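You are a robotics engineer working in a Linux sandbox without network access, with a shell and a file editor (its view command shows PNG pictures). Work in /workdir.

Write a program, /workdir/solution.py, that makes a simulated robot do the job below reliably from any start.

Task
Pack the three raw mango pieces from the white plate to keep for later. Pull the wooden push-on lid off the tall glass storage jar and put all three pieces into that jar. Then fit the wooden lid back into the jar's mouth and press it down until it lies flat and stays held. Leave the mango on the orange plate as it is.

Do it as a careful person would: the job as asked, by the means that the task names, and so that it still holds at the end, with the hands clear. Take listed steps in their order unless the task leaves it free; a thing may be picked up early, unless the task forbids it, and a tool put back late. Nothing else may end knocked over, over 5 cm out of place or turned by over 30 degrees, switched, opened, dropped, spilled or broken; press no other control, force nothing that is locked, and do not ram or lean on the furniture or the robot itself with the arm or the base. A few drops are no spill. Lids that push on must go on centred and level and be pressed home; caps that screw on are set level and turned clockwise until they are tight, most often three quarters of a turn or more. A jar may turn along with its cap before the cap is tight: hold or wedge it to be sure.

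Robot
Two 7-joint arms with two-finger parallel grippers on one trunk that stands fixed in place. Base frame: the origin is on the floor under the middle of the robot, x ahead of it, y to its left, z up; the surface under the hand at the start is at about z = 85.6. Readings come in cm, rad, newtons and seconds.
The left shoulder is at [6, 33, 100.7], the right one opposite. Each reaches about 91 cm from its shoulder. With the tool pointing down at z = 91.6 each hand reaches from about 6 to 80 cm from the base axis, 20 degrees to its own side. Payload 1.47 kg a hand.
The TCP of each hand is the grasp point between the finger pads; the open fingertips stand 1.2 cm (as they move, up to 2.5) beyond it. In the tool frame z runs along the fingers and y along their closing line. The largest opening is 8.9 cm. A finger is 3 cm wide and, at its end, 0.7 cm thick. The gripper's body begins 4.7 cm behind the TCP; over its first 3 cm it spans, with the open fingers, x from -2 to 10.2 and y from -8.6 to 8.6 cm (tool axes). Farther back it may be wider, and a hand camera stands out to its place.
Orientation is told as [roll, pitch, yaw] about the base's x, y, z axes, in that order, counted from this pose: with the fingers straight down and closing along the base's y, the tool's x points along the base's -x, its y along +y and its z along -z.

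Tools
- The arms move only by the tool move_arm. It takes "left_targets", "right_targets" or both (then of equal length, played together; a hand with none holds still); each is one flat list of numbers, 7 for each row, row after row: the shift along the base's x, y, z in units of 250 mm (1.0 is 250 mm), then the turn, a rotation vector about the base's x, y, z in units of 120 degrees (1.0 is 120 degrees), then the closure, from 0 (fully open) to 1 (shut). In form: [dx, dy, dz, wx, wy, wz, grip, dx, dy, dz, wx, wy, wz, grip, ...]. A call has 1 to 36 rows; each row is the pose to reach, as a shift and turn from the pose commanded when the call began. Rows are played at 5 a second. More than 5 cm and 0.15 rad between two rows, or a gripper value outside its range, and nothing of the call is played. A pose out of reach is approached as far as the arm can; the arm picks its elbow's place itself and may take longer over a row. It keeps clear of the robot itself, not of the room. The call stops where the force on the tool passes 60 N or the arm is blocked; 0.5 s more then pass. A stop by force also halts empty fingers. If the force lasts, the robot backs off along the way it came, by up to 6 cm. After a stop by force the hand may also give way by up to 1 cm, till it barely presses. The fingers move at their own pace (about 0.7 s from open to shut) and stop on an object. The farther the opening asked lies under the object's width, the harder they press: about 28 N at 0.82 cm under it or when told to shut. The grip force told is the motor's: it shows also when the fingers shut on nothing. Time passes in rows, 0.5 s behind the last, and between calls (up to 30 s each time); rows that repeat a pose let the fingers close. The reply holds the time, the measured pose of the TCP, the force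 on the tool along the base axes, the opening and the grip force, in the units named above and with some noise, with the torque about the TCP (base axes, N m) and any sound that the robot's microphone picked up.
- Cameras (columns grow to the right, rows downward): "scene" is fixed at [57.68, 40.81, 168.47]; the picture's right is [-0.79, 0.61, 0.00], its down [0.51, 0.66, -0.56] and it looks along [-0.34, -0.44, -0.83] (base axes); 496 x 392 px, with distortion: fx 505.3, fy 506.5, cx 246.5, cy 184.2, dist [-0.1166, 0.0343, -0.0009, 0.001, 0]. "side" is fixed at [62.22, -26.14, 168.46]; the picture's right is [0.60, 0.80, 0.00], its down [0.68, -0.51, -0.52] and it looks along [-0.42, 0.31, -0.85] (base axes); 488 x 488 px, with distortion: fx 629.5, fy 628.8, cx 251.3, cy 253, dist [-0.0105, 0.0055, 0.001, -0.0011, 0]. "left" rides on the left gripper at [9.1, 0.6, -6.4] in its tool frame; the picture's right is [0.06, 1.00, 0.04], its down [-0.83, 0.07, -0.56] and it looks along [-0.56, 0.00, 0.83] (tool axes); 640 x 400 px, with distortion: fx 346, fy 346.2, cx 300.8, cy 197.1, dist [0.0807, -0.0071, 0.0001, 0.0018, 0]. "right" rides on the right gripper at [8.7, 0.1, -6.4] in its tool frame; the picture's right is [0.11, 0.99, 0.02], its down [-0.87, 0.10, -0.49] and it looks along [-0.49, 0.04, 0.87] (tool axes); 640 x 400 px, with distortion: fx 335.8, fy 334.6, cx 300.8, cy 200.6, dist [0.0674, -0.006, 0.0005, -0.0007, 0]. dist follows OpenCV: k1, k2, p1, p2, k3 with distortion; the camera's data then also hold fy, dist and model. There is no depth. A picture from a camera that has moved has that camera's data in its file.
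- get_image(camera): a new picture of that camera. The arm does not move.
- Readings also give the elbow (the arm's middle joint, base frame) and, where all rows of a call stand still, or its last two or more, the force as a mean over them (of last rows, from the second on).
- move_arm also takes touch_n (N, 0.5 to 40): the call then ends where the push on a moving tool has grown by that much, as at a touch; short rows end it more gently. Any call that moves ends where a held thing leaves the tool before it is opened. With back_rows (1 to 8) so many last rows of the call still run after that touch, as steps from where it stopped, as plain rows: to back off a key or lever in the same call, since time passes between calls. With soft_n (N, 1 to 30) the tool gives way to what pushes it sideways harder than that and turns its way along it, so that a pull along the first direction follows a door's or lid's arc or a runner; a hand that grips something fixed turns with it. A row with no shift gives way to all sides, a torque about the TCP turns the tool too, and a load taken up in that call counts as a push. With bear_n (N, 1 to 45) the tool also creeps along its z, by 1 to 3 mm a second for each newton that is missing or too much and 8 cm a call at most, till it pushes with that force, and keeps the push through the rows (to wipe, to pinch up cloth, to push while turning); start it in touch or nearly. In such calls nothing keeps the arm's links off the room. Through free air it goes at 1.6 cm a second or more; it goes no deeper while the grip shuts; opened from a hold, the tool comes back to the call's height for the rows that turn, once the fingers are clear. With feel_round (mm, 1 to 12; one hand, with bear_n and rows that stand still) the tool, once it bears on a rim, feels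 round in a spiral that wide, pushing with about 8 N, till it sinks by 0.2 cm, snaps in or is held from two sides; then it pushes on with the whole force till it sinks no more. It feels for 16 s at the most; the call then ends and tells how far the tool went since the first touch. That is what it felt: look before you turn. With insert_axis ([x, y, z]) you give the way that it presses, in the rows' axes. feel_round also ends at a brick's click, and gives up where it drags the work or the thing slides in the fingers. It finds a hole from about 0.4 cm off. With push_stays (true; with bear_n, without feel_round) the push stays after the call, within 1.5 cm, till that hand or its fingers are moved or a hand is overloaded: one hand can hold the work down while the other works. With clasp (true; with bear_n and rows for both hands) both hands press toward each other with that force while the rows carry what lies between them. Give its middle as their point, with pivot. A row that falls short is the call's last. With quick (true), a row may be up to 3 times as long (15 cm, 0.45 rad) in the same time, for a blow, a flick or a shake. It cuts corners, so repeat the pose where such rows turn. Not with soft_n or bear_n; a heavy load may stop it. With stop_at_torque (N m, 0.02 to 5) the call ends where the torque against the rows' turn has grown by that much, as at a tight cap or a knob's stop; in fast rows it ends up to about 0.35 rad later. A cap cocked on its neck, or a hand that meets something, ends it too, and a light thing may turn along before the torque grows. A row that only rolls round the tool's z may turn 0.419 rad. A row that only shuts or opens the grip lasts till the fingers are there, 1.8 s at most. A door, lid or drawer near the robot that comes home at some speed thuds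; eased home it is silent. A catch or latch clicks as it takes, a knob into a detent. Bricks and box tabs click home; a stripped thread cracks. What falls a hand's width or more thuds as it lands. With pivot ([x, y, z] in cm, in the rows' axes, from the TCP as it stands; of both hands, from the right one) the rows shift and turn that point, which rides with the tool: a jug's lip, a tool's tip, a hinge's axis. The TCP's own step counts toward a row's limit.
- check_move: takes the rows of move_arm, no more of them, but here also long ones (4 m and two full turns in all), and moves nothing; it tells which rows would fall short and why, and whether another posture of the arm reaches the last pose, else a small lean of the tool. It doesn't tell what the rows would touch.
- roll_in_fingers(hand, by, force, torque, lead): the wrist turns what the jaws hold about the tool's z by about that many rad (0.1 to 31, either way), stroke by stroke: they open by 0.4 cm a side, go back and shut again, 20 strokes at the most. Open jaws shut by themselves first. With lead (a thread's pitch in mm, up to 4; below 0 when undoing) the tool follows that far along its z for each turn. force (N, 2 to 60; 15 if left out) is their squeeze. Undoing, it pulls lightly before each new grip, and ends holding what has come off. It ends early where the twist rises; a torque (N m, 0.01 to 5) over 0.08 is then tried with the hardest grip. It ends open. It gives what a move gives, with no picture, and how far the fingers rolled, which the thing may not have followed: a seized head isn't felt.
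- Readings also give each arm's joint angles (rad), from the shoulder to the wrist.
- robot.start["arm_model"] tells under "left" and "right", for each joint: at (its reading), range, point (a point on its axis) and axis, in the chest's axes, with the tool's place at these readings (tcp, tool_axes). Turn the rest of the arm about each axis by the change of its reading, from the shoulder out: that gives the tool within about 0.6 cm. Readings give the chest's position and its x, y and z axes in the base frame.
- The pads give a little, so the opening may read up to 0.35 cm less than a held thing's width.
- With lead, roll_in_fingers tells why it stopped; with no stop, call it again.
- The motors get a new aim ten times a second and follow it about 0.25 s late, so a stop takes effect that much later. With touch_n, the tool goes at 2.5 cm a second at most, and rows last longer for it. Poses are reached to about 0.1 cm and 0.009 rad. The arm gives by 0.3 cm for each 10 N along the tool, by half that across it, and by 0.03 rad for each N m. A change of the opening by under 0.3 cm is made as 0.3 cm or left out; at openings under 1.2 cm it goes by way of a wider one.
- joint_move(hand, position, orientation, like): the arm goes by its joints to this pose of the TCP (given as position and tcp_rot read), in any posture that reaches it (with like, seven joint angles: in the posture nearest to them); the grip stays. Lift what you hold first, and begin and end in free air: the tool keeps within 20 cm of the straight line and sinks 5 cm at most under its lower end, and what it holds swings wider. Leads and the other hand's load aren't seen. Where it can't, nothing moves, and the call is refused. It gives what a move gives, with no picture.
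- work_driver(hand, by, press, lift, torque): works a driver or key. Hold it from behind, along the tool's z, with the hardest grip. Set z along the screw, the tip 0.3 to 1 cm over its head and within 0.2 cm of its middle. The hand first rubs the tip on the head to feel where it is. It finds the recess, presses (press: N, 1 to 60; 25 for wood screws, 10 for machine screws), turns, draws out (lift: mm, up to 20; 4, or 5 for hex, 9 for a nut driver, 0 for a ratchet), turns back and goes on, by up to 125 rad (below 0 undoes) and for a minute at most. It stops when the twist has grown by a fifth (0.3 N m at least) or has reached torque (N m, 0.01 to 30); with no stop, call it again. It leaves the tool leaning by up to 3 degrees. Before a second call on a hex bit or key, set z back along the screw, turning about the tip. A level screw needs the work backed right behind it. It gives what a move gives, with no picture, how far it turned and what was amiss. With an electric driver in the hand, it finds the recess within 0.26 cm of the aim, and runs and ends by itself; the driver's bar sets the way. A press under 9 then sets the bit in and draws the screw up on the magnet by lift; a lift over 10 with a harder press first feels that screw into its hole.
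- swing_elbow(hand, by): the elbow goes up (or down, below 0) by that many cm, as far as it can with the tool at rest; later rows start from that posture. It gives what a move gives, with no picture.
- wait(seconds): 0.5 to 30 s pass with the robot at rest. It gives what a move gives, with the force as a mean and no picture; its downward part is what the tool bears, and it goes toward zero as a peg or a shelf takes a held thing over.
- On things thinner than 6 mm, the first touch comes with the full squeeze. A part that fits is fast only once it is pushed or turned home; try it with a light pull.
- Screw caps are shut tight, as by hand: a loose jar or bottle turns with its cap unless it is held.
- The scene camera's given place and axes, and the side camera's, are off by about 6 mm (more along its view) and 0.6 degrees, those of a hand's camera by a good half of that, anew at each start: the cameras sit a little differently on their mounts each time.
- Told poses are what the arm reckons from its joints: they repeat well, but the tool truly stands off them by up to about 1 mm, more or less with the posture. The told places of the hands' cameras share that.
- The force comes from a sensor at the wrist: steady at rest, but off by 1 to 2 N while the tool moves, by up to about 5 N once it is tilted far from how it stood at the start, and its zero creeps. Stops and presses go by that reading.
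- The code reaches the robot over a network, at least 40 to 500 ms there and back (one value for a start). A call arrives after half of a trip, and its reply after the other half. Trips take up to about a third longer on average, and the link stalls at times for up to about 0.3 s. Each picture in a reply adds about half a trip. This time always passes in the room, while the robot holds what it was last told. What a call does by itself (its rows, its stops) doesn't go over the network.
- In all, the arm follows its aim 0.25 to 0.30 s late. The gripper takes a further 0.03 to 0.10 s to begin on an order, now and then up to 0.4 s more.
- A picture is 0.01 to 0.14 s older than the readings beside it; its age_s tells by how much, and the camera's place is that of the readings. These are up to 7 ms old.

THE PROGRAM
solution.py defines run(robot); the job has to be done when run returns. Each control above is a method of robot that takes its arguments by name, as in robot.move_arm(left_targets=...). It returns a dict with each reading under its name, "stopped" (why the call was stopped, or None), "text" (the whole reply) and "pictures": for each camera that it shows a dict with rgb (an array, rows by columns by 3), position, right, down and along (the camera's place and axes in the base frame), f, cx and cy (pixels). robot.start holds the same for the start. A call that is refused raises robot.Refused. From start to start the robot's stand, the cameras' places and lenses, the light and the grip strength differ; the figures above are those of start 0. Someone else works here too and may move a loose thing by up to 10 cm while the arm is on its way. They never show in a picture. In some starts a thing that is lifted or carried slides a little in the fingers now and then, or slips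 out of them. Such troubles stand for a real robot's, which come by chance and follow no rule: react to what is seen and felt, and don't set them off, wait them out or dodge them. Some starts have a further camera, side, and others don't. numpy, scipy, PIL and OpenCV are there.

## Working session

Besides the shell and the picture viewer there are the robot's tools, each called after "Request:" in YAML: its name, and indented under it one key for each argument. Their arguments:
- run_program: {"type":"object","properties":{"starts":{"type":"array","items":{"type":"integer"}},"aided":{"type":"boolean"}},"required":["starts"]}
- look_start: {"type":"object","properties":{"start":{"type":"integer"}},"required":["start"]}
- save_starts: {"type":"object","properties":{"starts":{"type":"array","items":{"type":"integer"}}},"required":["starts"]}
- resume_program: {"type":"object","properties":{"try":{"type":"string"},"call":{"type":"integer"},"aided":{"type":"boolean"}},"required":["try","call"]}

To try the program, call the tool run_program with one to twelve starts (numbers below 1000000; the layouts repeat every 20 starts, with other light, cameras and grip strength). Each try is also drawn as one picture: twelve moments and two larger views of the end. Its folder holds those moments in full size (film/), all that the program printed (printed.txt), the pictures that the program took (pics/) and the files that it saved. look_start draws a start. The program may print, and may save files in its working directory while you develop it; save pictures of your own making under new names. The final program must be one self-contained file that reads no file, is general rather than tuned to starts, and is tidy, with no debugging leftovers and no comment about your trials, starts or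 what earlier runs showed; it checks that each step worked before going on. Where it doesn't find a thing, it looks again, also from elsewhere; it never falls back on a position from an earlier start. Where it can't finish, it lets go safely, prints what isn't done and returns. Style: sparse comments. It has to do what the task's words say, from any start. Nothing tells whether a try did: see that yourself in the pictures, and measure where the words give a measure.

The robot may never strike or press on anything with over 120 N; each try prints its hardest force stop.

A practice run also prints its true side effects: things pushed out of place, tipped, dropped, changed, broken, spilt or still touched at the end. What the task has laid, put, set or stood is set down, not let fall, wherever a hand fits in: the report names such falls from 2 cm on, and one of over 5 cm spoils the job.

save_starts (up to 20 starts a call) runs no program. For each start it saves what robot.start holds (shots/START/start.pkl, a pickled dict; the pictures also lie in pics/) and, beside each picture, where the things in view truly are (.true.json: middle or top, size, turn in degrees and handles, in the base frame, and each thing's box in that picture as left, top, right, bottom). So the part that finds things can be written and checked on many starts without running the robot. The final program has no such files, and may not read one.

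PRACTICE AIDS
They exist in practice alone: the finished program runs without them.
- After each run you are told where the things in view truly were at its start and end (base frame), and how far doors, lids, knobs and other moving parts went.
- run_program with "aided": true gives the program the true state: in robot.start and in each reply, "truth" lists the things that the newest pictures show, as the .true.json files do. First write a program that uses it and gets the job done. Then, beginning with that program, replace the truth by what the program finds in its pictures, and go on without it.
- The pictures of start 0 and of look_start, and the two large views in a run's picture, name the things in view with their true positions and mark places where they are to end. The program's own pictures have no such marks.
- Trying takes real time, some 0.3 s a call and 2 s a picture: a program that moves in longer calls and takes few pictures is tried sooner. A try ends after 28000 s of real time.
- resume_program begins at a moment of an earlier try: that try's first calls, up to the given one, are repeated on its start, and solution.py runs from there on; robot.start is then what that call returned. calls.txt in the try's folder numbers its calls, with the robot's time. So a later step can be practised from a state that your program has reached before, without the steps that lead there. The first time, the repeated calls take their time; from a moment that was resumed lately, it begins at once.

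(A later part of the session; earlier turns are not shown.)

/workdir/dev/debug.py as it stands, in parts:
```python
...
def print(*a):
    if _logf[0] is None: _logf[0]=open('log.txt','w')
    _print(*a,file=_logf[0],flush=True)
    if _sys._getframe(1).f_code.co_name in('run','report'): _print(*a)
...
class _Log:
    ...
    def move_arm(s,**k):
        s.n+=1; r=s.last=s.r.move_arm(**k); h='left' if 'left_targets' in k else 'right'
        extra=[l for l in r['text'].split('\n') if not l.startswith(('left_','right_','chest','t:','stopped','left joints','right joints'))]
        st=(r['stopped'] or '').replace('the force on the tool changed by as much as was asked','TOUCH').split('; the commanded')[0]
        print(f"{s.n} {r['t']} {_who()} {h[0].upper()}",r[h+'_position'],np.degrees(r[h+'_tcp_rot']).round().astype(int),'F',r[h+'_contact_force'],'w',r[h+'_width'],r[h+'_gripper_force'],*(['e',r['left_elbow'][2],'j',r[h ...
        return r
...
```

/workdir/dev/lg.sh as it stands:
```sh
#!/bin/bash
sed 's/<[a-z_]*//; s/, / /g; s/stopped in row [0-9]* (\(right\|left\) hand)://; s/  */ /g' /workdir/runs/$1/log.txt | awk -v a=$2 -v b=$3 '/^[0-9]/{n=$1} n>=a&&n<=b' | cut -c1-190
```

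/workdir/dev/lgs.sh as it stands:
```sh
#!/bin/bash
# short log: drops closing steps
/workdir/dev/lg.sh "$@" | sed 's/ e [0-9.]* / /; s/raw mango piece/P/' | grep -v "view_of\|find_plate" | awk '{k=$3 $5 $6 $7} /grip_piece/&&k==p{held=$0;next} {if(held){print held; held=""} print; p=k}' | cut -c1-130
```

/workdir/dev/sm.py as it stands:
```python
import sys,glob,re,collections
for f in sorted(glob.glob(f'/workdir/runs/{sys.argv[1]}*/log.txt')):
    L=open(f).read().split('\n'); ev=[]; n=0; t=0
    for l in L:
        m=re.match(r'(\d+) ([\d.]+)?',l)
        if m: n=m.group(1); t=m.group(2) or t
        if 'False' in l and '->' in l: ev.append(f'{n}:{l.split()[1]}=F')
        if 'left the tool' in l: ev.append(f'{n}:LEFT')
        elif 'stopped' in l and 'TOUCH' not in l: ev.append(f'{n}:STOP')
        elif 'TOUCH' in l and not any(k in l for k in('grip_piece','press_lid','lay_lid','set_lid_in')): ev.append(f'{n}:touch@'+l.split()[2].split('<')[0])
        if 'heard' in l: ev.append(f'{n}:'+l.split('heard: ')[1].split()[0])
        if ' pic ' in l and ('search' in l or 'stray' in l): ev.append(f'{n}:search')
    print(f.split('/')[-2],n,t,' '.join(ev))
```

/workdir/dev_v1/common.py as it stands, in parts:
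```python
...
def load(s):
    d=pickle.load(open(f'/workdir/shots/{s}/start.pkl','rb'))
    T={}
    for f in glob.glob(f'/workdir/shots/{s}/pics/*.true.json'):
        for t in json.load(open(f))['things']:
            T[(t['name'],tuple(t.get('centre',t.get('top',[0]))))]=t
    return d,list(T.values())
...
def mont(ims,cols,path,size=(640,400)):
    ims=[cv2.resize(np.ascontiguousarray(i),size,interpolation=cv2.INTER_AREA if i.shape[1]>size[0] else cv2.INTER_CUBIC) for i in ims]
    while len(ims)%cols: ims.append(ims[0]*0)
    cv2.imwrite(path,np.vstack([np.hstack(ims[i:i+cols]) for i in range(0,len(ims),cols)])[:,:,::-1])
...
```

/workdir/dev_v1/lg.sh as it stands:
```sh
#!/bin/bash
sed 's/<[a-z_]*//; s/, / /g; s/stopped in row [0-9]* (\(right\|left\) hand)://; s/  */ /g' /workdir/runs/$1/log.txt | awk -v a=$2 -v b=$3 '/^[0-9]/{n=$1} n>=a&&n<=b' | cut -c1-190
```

Request:
run_program:
  starts: [37,39,43,44,45]
  aided: true

```text
start 37: the program ran to its end; ended at 303 s after 168 calls; force stops 0; side effects: none; picture: runs/015_start37/film.png
truly, at the start (base frame, cm): glass storage jar middle [36.9, 5.5, 91.9], turned -78.0 degrees; raw mango piece middle [35.6, -12.2, 87.5], turned -70.0 degrees; raw mango piece middle [40.8, -17.9, 87.4], turned -70.0 degrees; raw mango piece middle [33.9, -19.3, 87.4], turned -70.0 degrees; lid middle [36.9, 5.5, 97.9], turned -78.0 degrees; pickle jar lid middle [57.1, -19.6, 95.7], turned -48.0 degrees; side plate middle [37.0, -16.0, 87.2], turned -70.0 degrees; pickle jar middle [57.1, -19.6, 91.1], turned -48.0 degrees; raw mango piece middle [51.2, 19.2, 88.0], turned 95.0 degrees; raw mango piece middle [52.5, 17.2, 88.0], turned 111.0 degrees; raw mango piece middle [50.4, 18.1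, 87.2], turned -71.0 degrees; raw mango piece middle [50.2, 20.1, 87.3], turned 114.0 degrees; raw mango piece middle [53.3, 15.3, 87.8], turned -151.0 degrees; raw mango piece middle [52.0, 15.7, 87.2], turned -121.0 degrees; raw mango piece middle [52.3, 20.9, 87.8], turned -16.0 degrees; raw mango piece middle [51.5, 18.6, 87.1], turned -67.0 degrees
truly, at the end (base frame, cm): glass storage jar middle [36.8, 5.5, 91.9], turned -79.0 degrees; raw mango piece middle [35.0, 8.2, 87.4], turned -143.0 degrees; raw mango piece middle [38.7, 7.5, 87.2], turned 44.0 degrees; raw mango piece middle [36.8, 5.0, 87.3], turned -80.0 degrees; lid middle [36.8, 5.5, 97.9], turned -75.0 degrees; side plate middle [37.0, -16.0, 87.2], turned -70.0 degrees; raw mango piece middle [51.2, 19.2, 88.0], turned 95.0 degrees; raw mango piece middle [50.4, 18.1, 87.2], turned -71.0 degrees; raw mango piece middle [50.2, 20.1, 87.3], turned 114.0 degrees; raw mango piece middle [52.5, 17.2, 88.0], turned 111.0 degrees; raw mango piece middle [52.0, 15.7, 87.2], turned -121.0 degrees; raw mango piece middle [50.4, 22.2, 87.1], turned 64.0 degrees; raw mango piece middle [51.5, 18.6, 87.1], turned -67.0 degrees; raw mango piece middle [51.5, 20.0, 87.1], turned 179.0 degrees; raw mango piece middle [52.3, 20.9, 87.8], turned -16.0 degrees; raw mango piece middle [53.3, 15.3, 87.8], turned -151.0 degrees
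{'open': 28.98616659666936, 'close': None, 'piece': 16.38084331833171, 'n': 2}
The mango is packed and the lid is home.

start 39: the program ran to its end; ended at 274 s after 167 calls; force stops 0; side effects: none; picture: runs/015_start39/film.png
truly, at the start (base frame, cm): glass storage jar middle [40.4, 7.5, 92.5], turned -73.0 degrees; raw mango piece middle [38.4, -9.5, 88.1], turned -97.0 degrees; raw mango piece middle [40.5, -16.9, 87.9], turned -97.0 degrees; raw mango piece middle [33.7, -15.0, 88.0], turned -97.0 degrees; lid middle [40.4, 7.5, 98.5], turned -73.0 degrees; side plate middle [37.9, -13.5, 87.8], turned -97.0 degrees; pickle jar lid middle [59.2, -19.3, 96.3], turned -99.0 degrees; pickle jar middle [59.2, -19.3, 91.7], turned -99.0 degrees; teaspoon middle [59.8, -11.0, 87.5], turned 4.0 degrees; mixing spoon middle [60.0, -1.9, 87.7], turned -8.0 degrees
truly, at the end (base frame, cm): glass storage jar middle [40.4, 7.7, 92.5], turned -72.0 degrees; raw mango piece middle [41.7, 7.8, 87.8], turned -71.0 degrees; raw mango piece middle [40.1, 6.8, 87.7], turned -23.0 degrees; raw mango piece middle [38.6, 5.3, 87.8], turned -90.0 degrees; lid middle [40.4, 7.7, 98.6], turned -65.0 degrees; side plate middle [37.9, -13.5, 87.8], turned -97.0 degrees; raw mango piece middle [55.4, 20.2, 88.6], turned 92.0 degrees; raw mango piece middle [54.5, 19.2, 87.8], turned -73.0 degrees; raw mango piece middle [54.4, 21.1, 87.9], turned 111.0 degrees; raw mango piece middle [56.5, 18.1, 88.6], turned 108.0 degrees; raw mango piece middle [54.7, 23.2, 87.7], turned 62.0 degrees; raw mango piece middle [55.6, 19.6, 87.7], turned -69.0 degrees; raw mango piece middle [56.0, 16.6, 87.8], turned -123.0 degrees; raw mango piece middle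 [55.7, 21.0, 87.7], turned 177.0 degrees; raw mango piece middle [56.5, 21.8, 88.4], turned -18.0 degrees; raw mango piece middle [57.3, 16.2, 88.4], turned -154.0 degrees
truly, parts that move: kitchen scale tare button slides from 0 (shut) to 2 (open) mm: -0 at the start, -0 to -0 on the way, -0 at the end
{'open': 29.432899040357295, 'close': None, 'piece': 19.099576672297978, 'n': 1}
The mango is packed and the lid is home.

start 43: the program ran to its end; ended at 163 s after 96 calls; force stops 0; side effects: none; picture: runs/015_start43/film.png
truly, at the start (base frame, cm): glass storage jar middle [36.3, 7.1, 92.5], turned -112.0 degrees; raw mango piece middle [32.6, -12.0, 88.1], turned -89.0 degrees; raw mango piece middle [35.7, -19.1, 88.0], turned -89.0 degrees; raw mango piece middle [28.7, -18.1, 88.0], turned -89.0 degrees; lid middle [36.3, 7.1, 98.5], turned -112.0 degrees; pickle jar lid middle [53.3, -23.5, 96.4], turned -114.0 degrees; side plate middle [32.6, -16.1, 87.8], turned -89.0 degrees; pickle jar middle [53.3, -23.5, 91.7], turned -114.0 degrees; raw mango piece middle [52.5, 17.1, 88.6], turned 86.0 degrees; raw mango piece middle [51.6, 18.1, 87.9], turned 106.0 degrees; raw mango piece middle [51.6, 16.1, 87.8], turned -79.0 degrees; raw mango piece middle [53.5, 14.9, 88.6], turned 102.0 degrees; raw mango piece middle [52.2, 20.1, 87.8], turned 56.0 degrees; raw mango piece middle [53.8, 18.5, 88.4], turned -24.0 degrees; raw mango piece middle [52.7, 16.5, 87.7], turned -75.0 degrees; raw mango piece middle [52.8, 13.4, 87.8], turned -129.0 degrees
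truly, at the end (base frame, cm): glass storage jar middle [36.2, 7.0, 92.5], turned -112.0 degrees; raw mango piece middle [32.6, -12.0, 88.1], turned -89.0 degrees; raw mango piece middle [36.3, -17.3, 88.0], turned -109.0 degrees; raw mango piece middle [28.7, -18.1, 88.0], turned -89.0 degrees; lid middle [31.4, -22.5, 89.6], turned 27.0 degrees; side plate middle [32.6, -16.1, 87.8], turned -89.0 degrees; pickle jar lid middle [53.3, -23.5, 96.4], turned -114.0 degrees; raw mango piece middle [51.6, 18.1, 87.9], turned 106.0 degrees; raw mango piece middle [51.6, 16.1, 87.8], turned -79.0 degrees; raw mango piece middle [53.5, 14.9, 88.6], turned 102.0 degrees; raw mango piece middle [52.2, 20.1, 87.8], turned 56.0 degrees; raw mango piece middle [52.7, 16.5, 87.7], turned -75.0 degrees; raw mango piece middle [52.8, 13.4, 87.8], turned -129.0 degrees; raw mango piece middle [54.0, 12.9, 88.5], turned -159.0 degrees; raw mango piece middle [53.5, 19.7, 87.8], turned 118.0 degrees; pickle jar middle [53.3, -23.5, 91.7], turned -114.0 degrees
{'open': 25.8526284692636, 'close': None, 'piece': 15.241050199460304, 'n': 1}
Stopped: the lid was not found.
Not done: packing the mango (0 of 3 pieces put in); pressing the lid home.

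start 44: the program ran to its end; ended at 339 s after 165 calls; force stops 0; side effects: mango piece broken; picture: runs/015_start44/film.png
truly, at the start (base frame, cm): glass storage jar middle [40.4, 6.9, 90.9], turned -83.0 degrees; raw mango piece middle [38.1, -14.2, 86.5], turned -92.0 degrees; raw mango piece middle [40.8, -21.4, 86.4], turned -92.0 degrees; raw mango piece middle [33.8, -20.1, 86.4], turned -92.0 degrees; lid middle [40.4, 6.9, 96.9], turned -83.0 degrees; side plate middle [37.9, -18.2, 86.2], turned -92.0 degrees; pickle jar lid middle [58.8, -21.1, 94.7], turned -98.0 degrees; raw mango piece middle [54.4, 18.9, 87.0], turned 92.0 degrees; pickle jar middle [58.8, -21.1, 90.1], turned -98.0 degrees; raw mango piece middle [53.5, 19.8, 86.3], turned 112.0 degrees; raw mango piece middle [53.6, 17.8, 86.2], turned -73.0 degrees; raw mango piece middle [55.6, 16.8, 87.0], turned 108.0 degrees; raw mango piece middle [53.8, 21.8, 86.2], turned 62.0 degrees; teaspoon middle [53.5, -10.2, 85.9], turned -28.0 degrees; raw mango piece middle [55.6, 20.4, 86.8], turned -18.0 degrees; raw mango piece middle [54.7, 18.2, 86.1], turned -69.0 degrees
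truly, at the end (base frame, cm): glass storage jar middle [40.3, 6.9, 90.9], turned -83.0 degrees; raw mango piece middle [41.1, 4.6, 86.4], turned -37.0 degrees; raw mango piece middle [39.8, 7.4, 86.7], turned -55.0 degrees; raw mango piece middle [42.7, 5.1, 86.0], turned 167.0 degrees; lid middle [40.3, 6.9, 96.9], turned -64.0 degrees; side plate middle [37.9, -18.2, 86.2], turned -92.0 degrees; raw mango piece middle [54.4, 18.9, 87.0], turned 92.0 degrees; raw mango piece middle [53.5, 19.8, 86.3], turned 112.0 degrees; raw mango piece middle [53.6, 17.8, 86.2], turned -73.0 degrees; raw mango piece middle [55.6, 16.8, 87.0], turned 108.0 degrees; raw mango piece middle [53.8, 21.8, 86.2], turned 62.0 degrees; raw mango piece middle [54.7, 18.2, 86.1], turned -69.0 degrees; raw mango piece middle [54.8, 19.7, 86.2], turned 177.0 degrees; raw mango piece middle [55.1, 15.3, 86.2], turned -123.0 degrees; raw mango piece middle [55.6, 20.4, 86.8], turned -18.0 degrees; raw mango piece middle [56.4, 14.8, 86.8], turned -153.0 degrees
truly, parts that move: kitchen scale tare button slides from 0 (shut) to 2 (open) mm: -0 at the start, -0 to -0 on the way, -0 at the end
{'open': 18.599295129763618, 'close': None, 'piece': 21.065426901562553, 'n': 1}
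The mango is packed and the lid is home.

start 45: the program ran to its end; ended at 273 s after 167 calls; force stops 0; side effects: none; picture: runs/015_start45/film.png
truly, at the start (base frame, cm): glass storage jar middle [40.3, 8.9, 91.0], turned -67.0 degrees; raw mango piece middle [41.4, -9.2, 86.6], turned -91.0 degrees; raw mango piece middle [44.3, -16.4, 86.4], turned -91.0 degrees; raw mango piece middle [37.3, -15.2, 86.5], turned -91.0 degrees; lid middle [40.3, 8.9, 97.0], turned -67.0 degrees; raw mango piece middle [54.7, 23.2, 87.1], turned 97.0 degrees; raw mango piece middle [53.7, 24.0, 86.4], turned 116.0 degrees; raw mango piece middle [54.0, 22.1, 86.3], turned -69.0 degrees; raw mango piece middle [56.1, 21.2, 87.1], turned 113.0 degrees; raw mango piece middle [53.9, 26.1, 86.2], turned 66.0 degrees; raw mango piece middle [55.0, 22.6, 86.2], turned -65.0 degrees; raw mango piece middle [55.6, 19.7, 86.3], turned -119.0 degrees; raw mango piece middle [55.8, 24.9, 86.9], turned -14.0 degrees; raw mango piece middle [55.0, 24.0, 86.2], turned -179.0 degrees; raw mango piece middle [57.0, 19.3, 86.9], turned -149.0 degrees; raw mango piece middle [55.3, 26.0, 86.2], turned 129.0 degrees
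truly, at the end (base frame, cm): glass storage jar middle [40.3, 8.9, 91.0], turned -67.0 degrees; raw mango piece middle [41.0, 8.6, 86.5], turned -91.0 degrees; raw mango piece middle [38.6, 6.6, 86.2], turned -89.0 degrees; raw mango piece middle [38.0, 11.0, 86.5], turned -21.0 degrees; lid middle [40.3, 8.9, 97.0], turned -79.0 degrees; side plate middle [41.6, -13.1, 86.3], turned -91.0 degrees; raw mango piece middle [54.7, 23.2, 87.1], turned 97.0 degrees; raw mango piece middle [54.0, 22.1, 86.3], turned -69.0 degrees; raw mango piece middle [53.7, 24.0, 86.4], turned 116.0 degrees; raw mango piece middle [56.1, 21.2, 87.1], turned 113.0 degrees; raw mango piece middle [53.9, 26.1, 86.2], turned 66.0 degrees; raw mango piece middle [55.6, 19.7, 86.3], turned -119.0 degrees; raw mango piece middle [55.0, 22.6, 86.2], turned -65.0 degrees; raw mango piece middle [55.0, 24.0, 86.2], turned -179.0 degrees; raw mango piece middle [55.8, 24.9, 86.9], turned -14.0 degrees; raw mango piece middle [57.0, 19.3, 86.9], turned -149.0 degrees
{'open': 24.47342299678777, 'close': None, 'piece': 22.301137818244474, 'n': 1}
The mango is packed and the lid is home.
```

```bash
cd /workdir/dev; python3 sm.py 015 | sed 's/ [0-9]*:search//g'; ./lgs.sh 015_start44 28 145 | grep -v "pic \|pick_piece R\|pieces_in\|over_lid R\|put_piece_in R" | awk '!/grip_piece/ || /TOUCH/ || $(NF)>1.0'; grep "TRUE lid" ../runs/015_start43/log.txt; cat ../runs/015_start44/printed.txt
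```

```text
015_start37 168 302.7 27:pop 29:thud 31:carry_lid_over=F 117:thud 119:put_piece_in=F 159:snap 161:LEFT
015_start39 167 274.2 27:pop 29:thud 31:carry_lid_over=F 94:put_piece_in=F 159:snap
015_start43 96 163.1 27:pop 29:thud 31:carry_lid_over=F
015_start44 165 338.6 27:pop 29:thud 31:carry_lid_over=F 88:LEFT 88:thud 92:put_piece_in=F 158:snap
015_start45 167 273.3 25:pop 29:thud 31:carry_lid_over=F 91:thud 93:put_piece_in=F 159:snap 160:LEFT
28 63.8 carry_lid_over R [40.52 -11.53 101.43] [ 0 0 103] F [0.3 0.0 -0.6] w 8.42 27.4 
29 65.3 carry_lid_over R [40.58 -11.47 101.42] [ 0 0 103] F [0.3 -0.1 -0.3] w 8.89 0.0 heard: thud
 DROPPED open 18.599295129763618
30 68.0 carry_lid_over R [40.51 -11.51 101.42] [ 0 0 103] F [0.5 -0.4 -0.4] w 0.0 21.8 
31 71.0 carry_lid_over R [40.84 -36.72 101.42] [ 0 0 103] F [0.3 0.3 -0.6] w 0.0 21.7 
 -> carry_lid_over False
 TRUE P [32.1 -19.1 86.5] top 87.2 yaw -139.0 tilt 0
 TRUE P [33.6 -22.2 86.4] top 87.0 yaw -166.0 tilt 0
 TRUE lid [38.4 -14.8 87.1] top 88.4 yaw -70.0 tilt 0
 -> search_lid ([ 38.45 -14.64 88.6 ] 4.24 [0. 0. 0.] 0.83)
 -> track_lid ([ 38.39 -14.77 88.49] 4.24 [0. 0. 0.] 0.92)
 -> hover_over_lid True
43 96.1 grip_lid R [38.5 -14.71 87.9] [ 0 0 103] F [0.6 0.4 2.1] w 8.39 27.9 
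44 98.7 carry_lid_over R [38.47 -14.78 91.36] [ 0 0 103] F [0.2 0.2 -0.2] w 8.39 27.8 
45 100.2 carry_lid_over R [38.43 -14.79 101.43] [ 0 0 103] F [0.0 -0.2 -0.6] w 8.39 28.3 
46 102.3 carry_lid_over R [40.81 -36.84 101.43] [ 0 0 103] F [0.2 0.1 -0.4] w 8.39 28.0 
 -> carry_lid_over True
47 103.6 lay_lid_down R [40.82 -36.81 93.75] [ 0 0 103] F [0.2 0.0 -0.6] w 8.39 27.9 
48 108.3 lay_lid_down R [40.89 -36.81 87.2] [ 0 0 103] F [0.5 0.1 0.2] w 8.32 26.3 TOUCH
49 109.8 lay_lid_down R [40.88 -36.81 87.2] [ 0 0 103] F [0.2 0.0 0.0] w 8.89 0.0 
50 111.5 lay_lid_down R [40.77 -36.8 101.48] [ 0 0 103] F [0.2 0.2 0.0] w 8.89 0.1 
 -> lay_lid_down True
 -> plan_grip ([ 40.72 -21.31 85.89] -275 2.62)
 TRUE lid [40.9 -36.9 86.5] top 87.7 yaw -67.0 tilt 0
58 128.3 grip_piece R [40.63 -21.19 88.34] [ 0 0 85] F [0.0 -0.1 0.4] w 2.56 0.1 TOUCH
64 136.4 grip_piece R [40.63 -21.19 88.55] [ 0 0 85] F [0.5 -0.5 -0.1] w 0.97 10.9 
65 138.0 grip_piece R [40.63 -21.2 90.57] [ 0 0 85] F [0.5 -0.2 -0.1] w 0.97 10.2 
 -> pick_piece True
 -> put_piece_in True
 TRUE P [40.0 7.2 86.7] top 87.8 yaw -38.0 tilt 88
 -> plan_grip ([ 34.4 -21.81 86.08] -165 2.00)
81 171.8 grip_piece R [34.44 -21.82 88.36] [ 0 0 -165] F [-0.1 0.0 0.5] w 2.02 0.1 TOUCH
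85 177.4 grip_piece R [34.43 -21.84 88.55] [ 0 0 -165] F [0.2 -0.1 0.1] w 0.94 9.2 
86 178.9 grip_piece R [34.37 -21.86 90.56] [ 0 0 -165] F [0.4 -0.1 0.2] w 0.94 9.9 
 -> pick_piece True
 DROPPED piece 21.065426901562553
 -> put_piece_in False
 TRUE P [36.7 -14.3 86.1] top 86.8 yaw -13.0 tilt 90
 -> plan_grip ([ 36.74 -14.35 85.89] -185 3.40)
100 209.1 grip_piece R [36.71 -14.49 88.27] [ 0 0 175] F [0.4 0.0 0.6] w 3.38 0.0 TOUCH
108 220.2 grip_piece R [36.72 -14.46 88.5] [ 0 0 175] F [0.5 0.0 -0.2] w 0.83 9.3 
109 222.6 grip_piece R [36.73 -14.45 90.5] [ 0 0 175] F [0.3 -0.3 0.0] w 0.83 9.6 
 -> pick_piece True
 -> put_piece_in True
 TRUE P [42.6 5.1 86.0] top 86.7 yaw 166.0 tilt 91
 -> plan_grip ([ 32.69 -18.44 86.1 ] -320 2.00)
125 257.4 grip_piece R [32.76 -18.38 88.7] [ 0 0 40] F [0.6 0.2 0.2] w 2.02 0.0 TOUCH
129 262.9 grip_piece R [32.73 -18.4 88.93] [ 0 0 40] F [0.4 0.0 -0.4] w 0.83 6.0 
130 264.4 grip_piece R [32.74 -18.41 90.93] [ 0 0 40] F [0.0 0.2 -0.1] w 0.83 6.4 
 -> pick_piece True
 -> put_piece_in True
 TRUE P [41.1 4.6 86.4] top 87.1 yaw -37.0 tilt 0
 TRUE P [39.8 7.4 86.7] top 87.8 yaw -55.0 tilt 88
 -> track_lid ([ 40.87 -36.84 87.85] 4.24 [0. 0. 0.] 0.93)
 -> hover_over_lid True
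      TRUE lid [36.3, 7.1, 98.5] top 99.8 yaw -112.0 tilt 0
      TRUE lid [31.4, -22.5, 89.6] top 92.1 yaw 27.0 tilt 168
{'open': 18.599295129763618, 'close': None, 'piece': 21.065426901562553, 'n': 1}
The mango is packed and the lid is home.
```

```bash
cd /workdir/dev; python3 - <<'E'
from common import *
ims=[]
for r,n in [('43',33),('43',35),('44',33),('44',35)]:
    d=pickle.load(open(f'/workdir/runs/015_start{r}/c{n:03d}.pkl','rb')); ims.append(cv2.imdecode(d['png'],1))
mont(ims,2,'/tmp/a.png')
E
```

```text
(no output)
```

View /tmp/a.png

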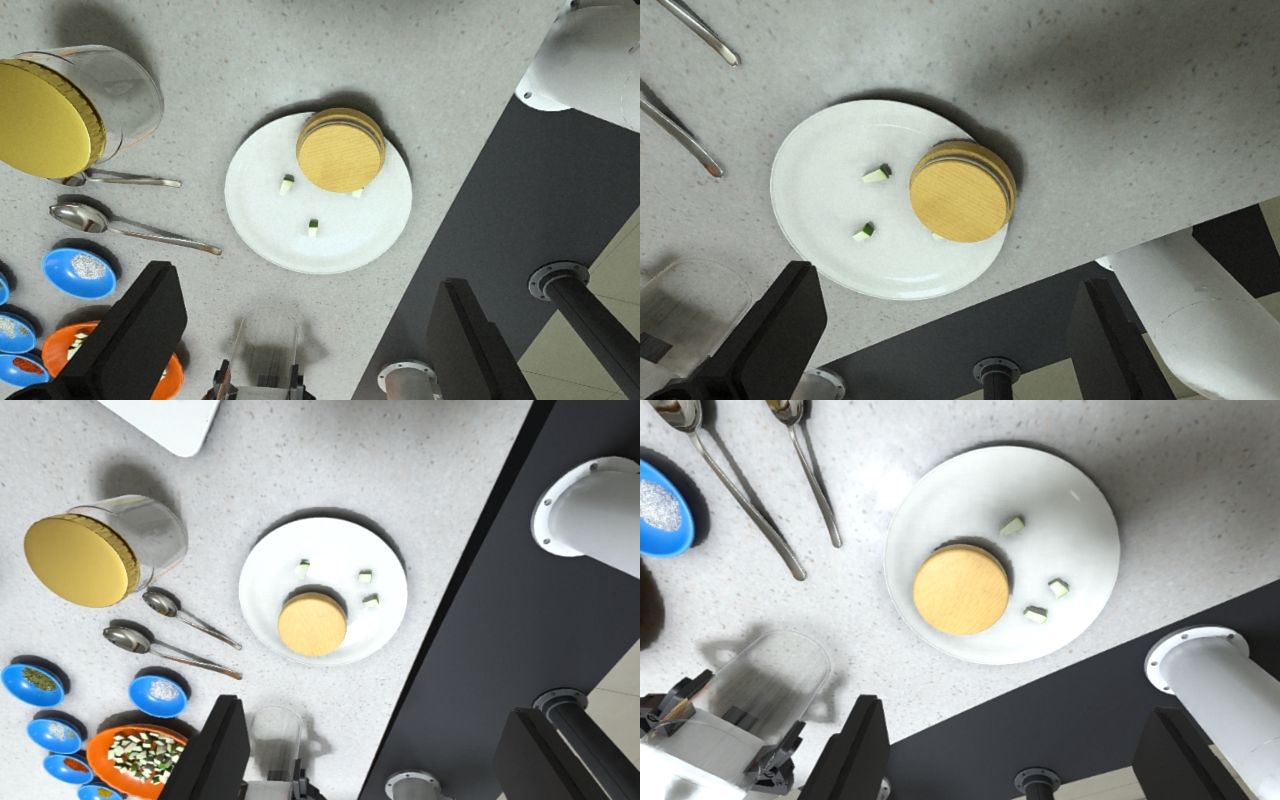

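```bash
cd /workdir; printf 'def run(robot):\n    robot.wait(seconds=0.5)\n' > solution.py
```

```text
(no output)
```

Request:
resume_program:
  try: "015_start44"
  call: 31
  aided: true

```text
start 44: the program ran to its end; ended at 73 s after 1 calls; force stops 0; side effects: store jar is still touched; picture: runs/016_start44/film.png
truly, at the start (base frame, cm): glass storage jar middle [40.4, 6.9, 90.9], turned -83.0 degrees; raw mango piece middle [38.1, -14.2, 86.5], turned -92.0 degrees; raw mango piece middle [40.8, -21.4, 86.4], turned -92.0 degrees; raw mango piece middle [33.8, -20.1, 86.4], turned -92.0 degrees; lid middle [40.4, 6.9, 96.9], turned -83.0 degrees; side plate middle [37.9, -18.2, 86.2], turned -92.0 degrees; pickle jar lid middle [58.8, -21.1, 94.7], turned -98.0 degrees; raw mango piece middle [54.4, 18.9, 87.0], turned 92.0 degrees; pickle jar middle [58.8, -21.1, 90.1], turned -98.0 degrees; raw mango piece middle [53.5, 19.8, 86.3], turned 112.0 degrees; raw mango piece middle [53.6, 17.8, 86.2], turned -73.0 degrees; raw mango piece middle [55.6, 16.8, 87.0], turned 108.0 degrees; raw mango piece middle [53.8, 21.8, 86.2], turned 62.0 degrees; teaspoon middle [53.5, -10.2, 85.9], turned -28.0 degrees; raw mango piece middle [55.6, 20.4, 86.8], turned -18.0 degrees; raw mango piece middle [54.7, 18.2, 86.1], turned -69.0 degrees
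truly, at the end (base frame, cm): glass storage jar middle [40.4, 6.9, 90.9], turned -83.0 degrees; raw mango piece middle [32.1, -19.1, 86.5], turned -139.0 degrees; raw mango piece middle [40.8, -21.4, 86.4], turned -92.0 degrees; raw mango piece middle [33.6, -22.2, 86.4], turned -166.0 degrees; raw mango piece middle [55.1, 15.3, 86.2], turned -123.0 degrees; raw mango piece middle [53.6, 17.8, 86.2], turned -73.0 degrees; kitchen scale tare button middle [50.0, -43.5, 87.1], slid to -0.0 (shut 0.0, open 0.2); raw mango piece middle [56.4, 14.8, 86.8], turned -153.0 degrees; raw mango piece middle [55.6, 16.8, 87.0], turned 108.0 degrees; raw mango piece middle [54.4, 18.9, 87.0], turned 92.0 degrees; raw mango piece middle [57.0, 13.9, 86.1], turned 7.0 degrees; raw mango piece middle [54.7, 18.2, 86.1], turned -69.0 degrees; raw mango piece middle [53.5, 19.8, 86.3], turned 112.0 degrees; raw mango piece middle [57.7, 12.7, 86.3], turned -10.0 degrees; raw mango piece middle [55.9, 17.2, 86.1], turned -126.0 degrees; raw mango piece middle [56.7, 15.8, 86.2], turned 82.0 degrees
truly, parts that move: kitchen scale tare button slides from 0 (shut) to 2 (open) mm: -0 at the start, -0 to -0 on the way, -0 at the end
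```

Request:
resume_program:
  try: "015_start44"
  call: 87
  aided: true

```text
start 44: the program ran to its end; ended at 183 s after 1 calls; force stops 0; side effects: mango piece is still touched; store jar is still touched; picture: runs/017_start44/film.png
truly, at the start (base frame, cm): glass storage jar middle [40.4, 6.9, 90.9], turned -83.0 degrees; raw mango piece middle [38.1, -14.2, 86.5], turned -92.0 degrees; raw mango piece middle [40.8, -21.4, 86.4], turned -92.0 degrees; raw mango piece middle [33.8, -20.1, 86.4], turned -92.0 degrees; lid middle [40.4, 6.9, 96.9], turned -83.0 degrees; side plate middle [37.9, -18.2, 86.2], turned -92.0 degrees; pickle jar lid middle [58.8, -21.1, 94.7], turned -98.0 degrees; raw mango piece middle [54.4, 18.9, 87.0], turned 92.0 degrees; pickle jar middle [58.8, -21.1, 90.1], turned -98.0 degrees; raw mango piece middle [53.5, 19.8, 86.3], turned 112.0 degrees; raw mango piece middle [53.6, 17.8, 86.2], turned -73.0 degrees; raw mango piece middle [55.6, 16.8, 87.0], turned 108.0 degrees; raw mango piece middle [53.8, 21.8, 86.2], turned 62.0 degrees; teaspoon middle [53.5, -10.2, 85.9], turned -28.0 degrees; raw mango piece middle [55.6, 20.4, 86.8], turned -18.0 degrees; raw mango piece middle [54.7, 18.2, 86.1], turned -69.0 degrees
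truly, at the end (base frame, cm): glass storage jar middle [40.4, 6.9, 90.9], turned -83.0 degrees; raw mango piece middle [32.1, -19.1, 86.5], turned -139.0 degrees; raw mango piece middle [39.0, 5.4, 86.1], turned -94.0 degrees; raw mango piece middle [33.6, -22.1, 98.2], turned -167.0 degrees; side plate middle [37.9, -18.2, 86.2], turned -92.0 degrees; raw mango piece middle [55.1, 15.3, 86.2], turned -123.0 degrees; raw mango piece middle [53.6, 17.8, 86.2], turned -73.0 degrees; raw mango piece middle [56.4, 14.8, 86.8], turned -153.0 degrees; raw mango piece middle [55.6, 16.8, 87.0], turned 108.0 degrees; raw mango piece middle [54.4, 18.9, 87.0], turned 92.0 degrees; raw mango piece middle [57.0, 13.9, 86.1], turned 7.0 degrees; raw mango piece middle [54.7, 18.2, 86.1], turned -69.0 degrees; raw mango piece middle [53.5, 19.8, 86.3], turned 112.0 degrees; raw mango piece middle [57.7, 12.7, 86.3], turned -10.0 degrees; raw mango piece middle [55.9, 17.2, 86.1], turned -126.0 degrees; raw mango piece middle [56.7, 15.8, 86.2], turned 82.0 degrees
truly, parts that move: kitchen scale tare button slides from 0 (shut) to 2 (open) mm: -0 at the start, -0 to -0 on the way, -0 at the end
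```

```bash
cd /workdir/dev; ./lg.sh 015_start44 85 93; ./lg.sh 015_start44 67 73 | grep put_; ./lg.sh 015_start44 110 118 | grep put_; ./lg.sh 015_start44 131 139 | grep put_
```

```text
85 177.4 grip_piece R [34.43 -21.84 88.55] [ 0 0 -165] F [0.2 -0.1 0.1] w 0.94 9.2 e 129.2 
86 178.9 grip_piece R [34.37 -21.86 90.56] [ 0 0 -165] F [0.4 -0.1 0.2] w 0.94 9.9 e 128.89 
87 180.4 pick_piece R [34.39 -21.81 100.41] [ 0 0 -165] F [0.6 0.0 -0.8] w 0.94 9.7 e 127.8 
 -> pick_piece True
88 183.8 put_piece_in R [36.09 -13.61 101.42] [ 0 0 103] F [0.3 0.0 -0.3] w 0.61 0.0 e 129.4 the held thing left the tool heard: thud
89 184.9 put_piece_in R [36.08 -13.63 101.42] [ 0 0 103] F [0.1 -0.2 -0.4] w 0.61 0.0 e 129.4 
90 186.5 put_piece_in R [36.08 -13.63 101.43] [ 0 0 103] F [0.2 -0.3 -0.3] w 1.58 0.0 e 129.4 
 DROPPED piece 21.065426901562553
91 188.0 put_piece_in R [36.08 -13.63 101.43] [ 0 0 103] F [0.3 -0.3 -0.1] w 0.65 0.0 e 129.4 
92 190.4 put_piece_in R [38.25 -2.94 101.49] [ 0 0 103] F [0.2 0.1 -0.3] w 0.65 0.1 e 130.41 
 -> put_piece_in False
93 193.1 view_of R [35.89 -23.32 105.8] [ 0 0 103] F [0.3 0.1 0.1] w 8.89 0.0 e 128.2 
67 141.6 put_piece_in R [40.45 -3.01 101.43] [ 0 0 103] F [0.0 0.0 -0.2] w 0.97 10.4 e 130.29 
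68 143.2 put_piece_in R [40.26 7.08 101.47] [ 0 0 103] F [0.3 0.4 -0.4] w 0.97 10.2 e 128.59 
69 148.1 put_piece_in R [40.33 6.97 93.68] [ 0 0 103] F [0.2 -0.1 0.2] w 0.97 10.1 e 128.0 
70 149.9 put_piece_in R [40.33 6.96 93.69] [ 0 0 103] F [0.1 -0.1 0.2] w 1.48 0.0 e 128.01 
71 151.4 put_piece_in R [40.3 6.92 98.12] [ 0 0 103] F [0.1 -0.2 -0.2] w 1.48 0.0 e 128.4 
72 152.9 put_piece_in R [40.31 6.93 98.12] [ 0 0 103] F [0.0 0.0 0.1] w 3.17 0.0 e 128.4 
73 154.1 put_piece_in R [40.34 6.98 102.54] [ 0 0 103] F [0.6 -0.1 -0.1] w 3.17 0.0 e 128.59 
 -> put_piece_in True
111 227.1 put_piece_in R [38.66 -2.72 101.45] [ 0 0 103] F [0.2 -0.1 0.0] w 0.83 9.0 e 130.3 
112 228.6 put_piece_in R [40.31 7.14 101.42] [ 0 0 103] F [0.3 0.1 0.3] w 0.83 9.8 e 128.5 
113 233.5 put_piece_in R [40.31 7.05 93.63] [ 0 0 103] F [0.1 -0.6 -0.4] w 0.83 8.9 e 127.91 
114 235.1 put_piece_in R [40.3 7.06 93.66] [ 0 0 103] F [0.2 -0.4 -0.3] w 1.44 0.1 e 128.01 
115 236.6 put_piece_in R [40.24 7.14 98.17] [ 0 0 103] F [0.5 0.1 0.0] w 1.44 0.1 e 128.39 
116 238.1 put_piece_in R [40.34 7.06 98.14] [ 0 0 103] F [0.6 -0.1 0.1] w 3.17 0.0 e 128.39 
117 239.3 put_piece_in R [40.26 7.09 102.46] [ 0 0 103] F [0.6 -0.1 -0.3] w 3.17 0.1 e 128.6 
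 -> put_piece_in True
132 268.6 put_piece_in R [37.44 -2.51 101.49] [ 0 0 103] F [0.5 0.1 0.1] w 0.83 6.0 e 130.31 
133 270.2 put_piece_in R [40.28 7.01 101.41] [ 0 0 103] F [0.3 -0.5 -0.2] w 0.83 6.0 e 128.5 
134 275.2 put_piece_in R [40.29 7.03 93.68] [ 0 0 103] F [0.4 0.1 0.1] w 0.83 6.2 e 127.79 
135 276.7 put_piece_in R [40.28 7.03 93.7] [ 0 0 103] F [0.3 0.1 0.0] w 1.48 0.1 e 127.89 
136 278.3 put_piece_in R [40.26 6.98 98.2] [ 0 0 103] F [0.4 -0.1 -0.5] w 1.48 0.1 e 128.41 
137 280.1 put_piece_in R [40.27 6.98 98.18] [ 0 0 103] F [0.4 -0.1 -0.5] w 3.17 0.1 e 128.4 
138 281.2 put_piece_in R [40.23 6.98 102.46] [ 0 0 103] F [0.7 -0.3 -0.3] w 3.17 0.1 e 128.59 
 -> put_piece_in True
```

Request:
resume_program:
  try: "015_start44"
  call: 92
  aided: true

```text
start 44: the program ran to its end; ended at 192 s after 1 calls; force stops 0; side effects: store jar is still touched; picture: runs/018_start44/film.png
truly, at the start (base frame, cm): glass storage jar middle [40.4, 6.9, 90.9], turned -83.0 degrees; raw mango piece middle [38.1, -14.2, 86.5], turned -92.0 degrees; raw mango piece middle [40.8, -21.4, 86.4], turned -92.0 degrees; raw mango piece middle [33.8, -20.1, 86.4], turned -92.0 degrees; lid middle [40.4, 6.9, 96.9], turned -83.0 degrees; side plate middle [37.9, -18.2, 86.2], turned -92.0 degrees; pickle jar lid middle [58.8, -21.1, 94.7], turned -98.0 degrees; raw mango piece middle [54.4, 18.9, 87.0], turned 92.0 degrees; pickle jar middle [58.8, -21.1, 90.1], turned -98.0 degrees; raw mango piece middle [53.5, 19.8, 86.3], turned 112.0 degrees; raw mango piece middle [53.6, 17.8, 86.2], turned -73.0 degrees; raw mango piece middle [55.6, 16.8, 87.0], turned 108.0 degrees; raw mango piece middle [53.8, 21.8, 86.2], turned 62.0 degrees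; teaspoon middle [53.5, -10.2, 85.9], turned -28.0 degrees; raw mango piece middle [55.6, 20.4, 86.8], turned -18.0 degrees; raw mango piece middle [54.7, 18.2, 86.1], turned -69.0 degrees
truly, at the end (base frame, cm): glass storage jar middle [40.3, 6.9, 90.9], turned -83.0 degrees; raw mango piece middle [32.1, -19.1, 86.5], turned -139.0 degrees; raw mango piece middle [39.0, 5.4, 86.1], turned -94.0 degrees; raw mango piece middle [32.5, -15.8, 86.2], turned 39.0 degrees; raw mango piece middle [55.1, 15.3, 86.2], turned -123.0 degrees; raw mango piece middle [53.6, 17.8, 86.2], turned -73.0 degrees; raw mango piece middle [56.4, 14.8, 86.8], turned -153.0 degrees; raw mango piece middle [55.6, 16.8, 87.0], turned 108.0 degrees; raw mango piece middle [54.4, 18.9, 87.0], turned 92.0 degrees; raw mango piece middle [57.0, 13.9, 86.1], turned 7.0 degrees; raw mango piece middle [54.7, 18.2, 86.1], turned -69.0 degrees; raw mango piece middle [53.5, 19.8, 86.3], turned 112.0 degrees; raw mango piece middle [57.7, 12.7, 86.3], turned -10.0 degrees; raw mango piece middle [55.9, 17.2, 86.1], turned -126.0 degrees; raw mango piece middle [56.7, 15.8, 86.2], turned 82.0 degrees; salt dish middle [58.3, 3.7, 86.1], turned -138.0 degrees
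```

Request:
resume_program:
  try: "015_start44"
  call: 126
  aided: true

```text
start 44: the program ran to its end; ended at 261 s after 1 calls; force stops 0; side effects: store jar is still touched; picture: runs/019_start44/film.png
truly, at the start (base frame, cm): glass storage jar middle [40.4, 6.9, 90.9], turned -83.0 degrees; raw mango piece middle [38.1, -14.2, 86.5], turned -92.0 degrees; raw mango piece middle [40.8, -21.4, 86.4], turned -92.0 degrees; raw mango piece middle [33.8, -20.1, 86.4], turned -92.0 degrees; lid middle [40.4, 6.9, 96.9], turned -83.0 degrees; side plate middle [37.9, -18.2, 86.2], turned -92.0 degrees; pickle jar lid middle [58.8, -21.1, 94.7], turned -98.0 degrees; raw mango piece middle [54.4, 18.9, 87.0], turned 92.0 degrees; pickle jar middle [58.8, -21.1, 90.1], turned -98.0 degrees; raw mango piece middle [53.5, 19.8, 86.3], turned 112.0 degrees; raw mango piece middle [53.6, 17.8, 86.2], turned -73.0 degrees; raw mango piece middle [55.6, 16.8, 87.0], turned 108.0 degrees; raw mango piece middle [53.8, 21.8, 86.2], turned 62.0 degrees; teaspoon middle [53.5, -10.2, 85.9], turned -28.0 degrees; raw mango piece middle [55.6, 20.4, 86.8], turned -18.0 degrees; raw mango piece middle [54.7, 18.2, 86.1], turned -69.0 degrees
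truly, at the end (base frame, cm): glass storage jar middle [40.4, 6.9, 90.9], turned -83.0 degrees; raw mango piece middle [32.1, -19.1, 86.5], turned -139.0 degrees; raw mango piece middle [39.0, 5.3, 86.1], turned -96.0 degrees; raw mango piece middle [32.5, -15.7, 86.2], turned 39.0 degrees; side plate middle [37.9, -18.2, 86.2], turned -92.0 degrees; raw mango piece middle [55.1, 15.3, 86.2], turned -123.0 degrees; raw mango piece middle [53.6, 17.8, 86.2], turned -73.0 degrees; raw mango piece middle [56.4, 14.8, 86.8], turned -153.0 degrees; raw mango piece middle [55.6, 16.8, 87.0], turned 108.0 degrees; raw mango piece middle [54.4, 18.9, 87.0], turned 92.0 degrees; raw mango piece middle [57.0, 13.9, 86.1], turned 7.0 degrees; raw mango piece middle [54.7, 18.2, 86.1], turned -69.0 degrees; raw mango piece middle [53.5, 19.8, 86.3], turned 112.0 degrees; raw mango piece middle [57.7, 12.7, 86.3], turned -10.0 degrees; raw mango piece middle [55.9, 17.2, 86.1], turned -126.0 degrees; raw mango piece middle [56.7, 15.8, 86.2], turned 82.0 degrees
```

```bash
cd /workdir/dev; ./lg.sh 015_start44 120 130 | cut -c1-150; ./lg.sh 015_start44 75 81 | grep "pieces_in\|plan"; python3 - <<'E'
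from common import *
ims=[]
for r,n in [('44',121),('44',124),('44',80),('44',99)]:
    d=pickle.load(open(f'/workdir/runs/015_start{r}/c{n:03d}.pkl','rb')); ims.append(cv2.imdecode(d['png'],1))
mont(ims,2,'/tmp/a.png')
E
```

```text
120 245.5 pick_piece R [30.93 -14.42 101.46] [ 0 0 103] F [0.4 -0.4 -0.1] w 8.89 0.1 e 127.5 
121 pic right pick_piece
 -> pieces_in (([ 32. -19.02 86.34] 220.00 0.82 1.84))
 -> plan_grip ([ 32.69 -18.44 86.1 ] -320 2.00)
122 248.7 pick_piece R [32.72 -18.42 100.48] [ 0 0 40] F [0.5 0.3 -0.1] w 2.02 0.0 e 126.49 
123 253.0 pick_piece R [32.72 -18.38 92.22] [ 0 0 40] F [0.4 -0.1 0.0] w 2.02 0.0 e 127.31 
124 pic right pick_piece
 -> pieces_in (([ 32.19 -19. 86.34] 215.00 0.98 1.58))
125 257.4 grip_piece R [32.76 -18.38 88.7] [ 0 0 40] F [0.6 0.2 0.2] w 2.02 0.0 e 128.1 TOUCH
126 258.5 grip_piece R [32.74 -18.39 88.94] [ 0 0 40] F [0.5 -0.1 -0.2] w 2.02 0.0 e 128.01 
127 260.1 grip_piece R [32.73 -18.4 88.93] [ 0 0 40] F [0.4 -0.2 -0.4] w 1.3 0.0 e 128.01 
128 261.4 grip_piece R [32.73 -18.4 88.93] [ 0 0 40] F [0.5 0.1 -0.4] w 1.01 0.2 e 128.01 
129 262.9 grip_piece R [32.73 -18.4 88.93] [ 0 0 40] F [0.4 0.0 -0.4] w 0.83 6.0 e 128.01 
130 264.4 grip_piece R [32.74 -18.41 90.93] [ 0 0 40] F [0.0 0.2 -0.1] w 0.83 6.4 e 127.6 
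 -> pieces_in (([ 33.49 -21.98 86.34] 185.00 1.16 1.75) ([ 31.93 -19.03 86.34] 215.00 1.06 2.05))
 -> pieces_in (([ 33.53 -22.05 86.34] 195.00 0.99 1.52) ([ 31.95 -19.02 86.34] 215.00 0.85 1.83))
 -> plan_grip ([ 34.4 -21.81 86.08] -165 2.00)
 -> pieces_in (([ 33.36 -22.27 86.34] 190.00 1.14 1.63) ([ 31.74 -19.04 86.34] 215.00 0.67 2.13))
```

View /tmp/a.png

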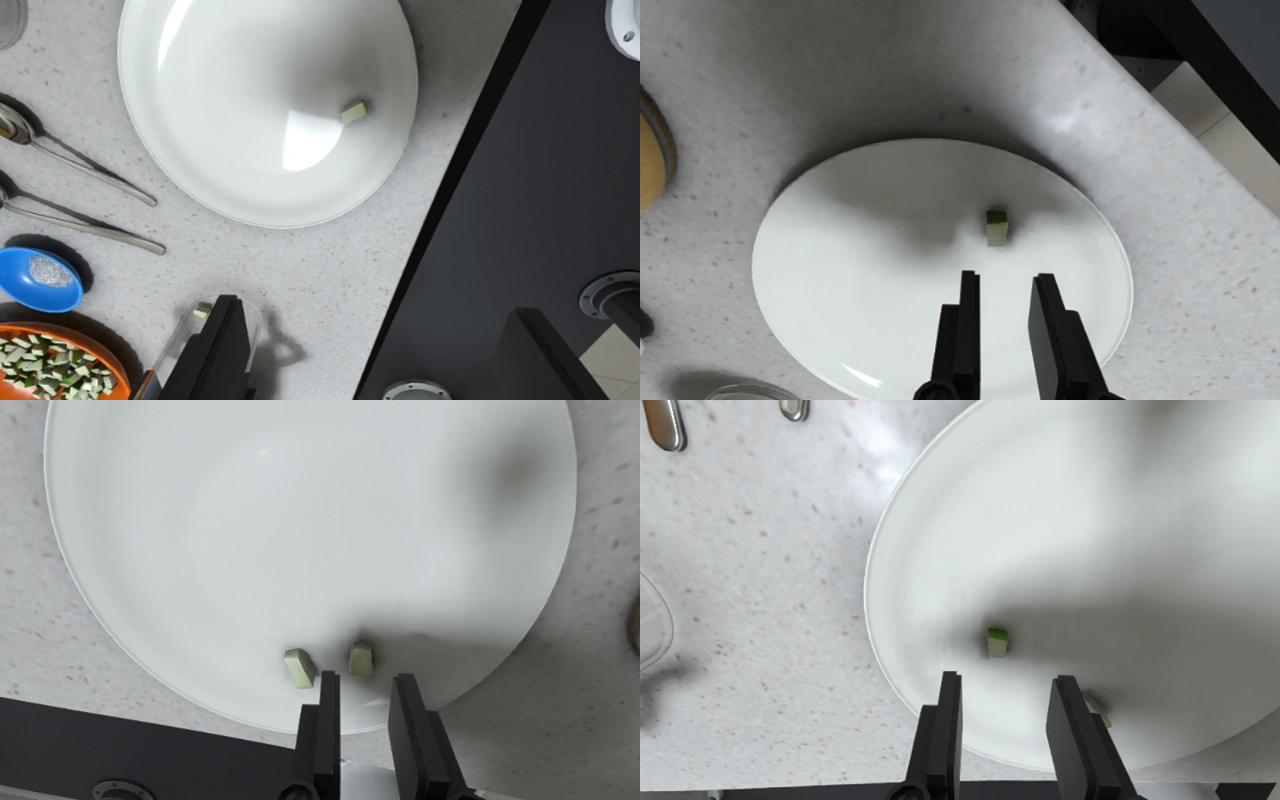

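```bash
cd /workdir; dev/lg.sh 015_start44 63 66; cat > solution.py <<'E'
def run(robot):
    def show(r): print(r['t'],r['right_position'],r['right_width'],r['right_gripper_force'],r['stopped'],r.get('heard'))
    for w in (0.3,0.0):
        show(robot.move_arm(right_targets=[0,0,0,0,0,0,1-w/8.9]*8))
E
```

```text
63 134.9 grip_piece R [40.63 -21.19 88.55] [ 0 0 85] F [0.5 -0.3 0.0] w 1.12 4.4 e 130.4 
64 136.4 grip_piece R [40.63 -21.19 88.55] [ 0 0 85] F [0.5 -0.5 -0.1] w 0.97 10.9 e 130.4 
65 138.0 grip_piece R [40.63 -21.2 90.57] [ 0 0 85] F [0.5 -0.2 -0.1] w 0.97 10.2 e 130.31 
66 139.5 pick_piece R [40.62 -21.26 100.44] [ 0 0 85] F [-0.2 0.0 -0.2] w 0.97 10.1 e 129.8 
 -> pick_piece True
```

Request:
resume_program:
  try: "015_start44"
  call: 87
  aided: true

```text
start 44: the program ran to its end; ended at 191 s after 2 calls; force stops 0; side effects: mango piece broken; mango piece is still touched; store jar is still touched; picture: runs/020_start44/film.png
truly, at the start (base frame, cm): glass storage jar middle [40.4, 6.9, 90.9], turned -83.0 degrees; raw mango piece middle [38.1, -14.2, 86.5], turned -92.0 degrees; raw mango piece middle [40.8, -21.4, 86.4], turned -92.0 degrees; raw mango piece middle [33.8, -20.1, 86.4], turned -92.0 degrees; lid middle [40.4, 6.9, 96.9], turned -83.0 degrees; side plate middle [37.9, -18.2, 86.2], turned -92.0 degrees; pickle jar lid middle [58.8, -21.1, 94.7], turned -98.0 degrees; raw mango piece middle [54.4, 18.9, 87.0], turned 92.0 degrees; pickle jar middle [58.8, -21.1, 90.1], turned -98.0 degrees; raw mango piece middle [53.5, 19.8, 86.3], turned 112.0 degrees; raw mango piece middle [53.6, 17.8, 86.2], turned -73.0 degrees; raw mango piece middle [55.6, 16.8, 87.0], turned 108.0 degrees; raw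 mango piece middle [53.8, 21.8, 86.2], turned 62.0 degrees; teaspoon middle [53.5, -10.2, 85.9], turned -28.0 degrees; raw mango piece middle [55.6, 20.4, 86.8], turned -18.0 degrees; raw mango piece middle [54.7, 18.2, 86.1], turned -69.0 degrees
truly, at the end (base frame, cm): glass storage jar middle [40.4, 6.9, 90.9], turned -83.0 degrees; raw mango piece middle [32.1, -19.1, 86.5], turned -139.0 degrees; raw mango piece middle [39.0, 5.4, 86.1], turned -94.0 degrees; raw mango piece middle [33.6, -22.1, 98.3], turned -167.0 degrees; side plate middle [37.9, -18.2, 86.2], turned -92.0 degrees; raw mango piece middle [55.1, 15.3, 86.2], turned -123.0 degrees; raw mango piece middle [53.6, 17.8, 86.2], turned -73.0 degrees; raw mango piece middle [56.4, 14.8, 86.8], turned -153.0 degrees; raw mango piece middle [55.6, 16.8, 87.0], turned 108.0 degrees; raw mango piece middle [54.4, 18.9, 87.0], turned 92.0 degrees; raw mango piece middle [57.0, 13.9, 86.1], turned 7.0 degrees; raw mango piece middle [54.7, 18.2, 86.1], turned -69.0 degrees; raw mango piece middle [53.5, 19.8, 86.3], turned 112.0 degrees; raw mango piece middle [57.7, 12.7, 86.3], turned -10.0 degrees; raw mango piece middle [55.9, 17.2, 86.1], turned -126.0 degrees; raw mango piece middle [56.7, 15.8, 86.2], turned 82.0 degrees
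183.7 [34.42, -21.81, 100.51] 0.68 14.5 None None
191.1 [34.42, -21.81, 100.51] 0.68 14.1 None None
```

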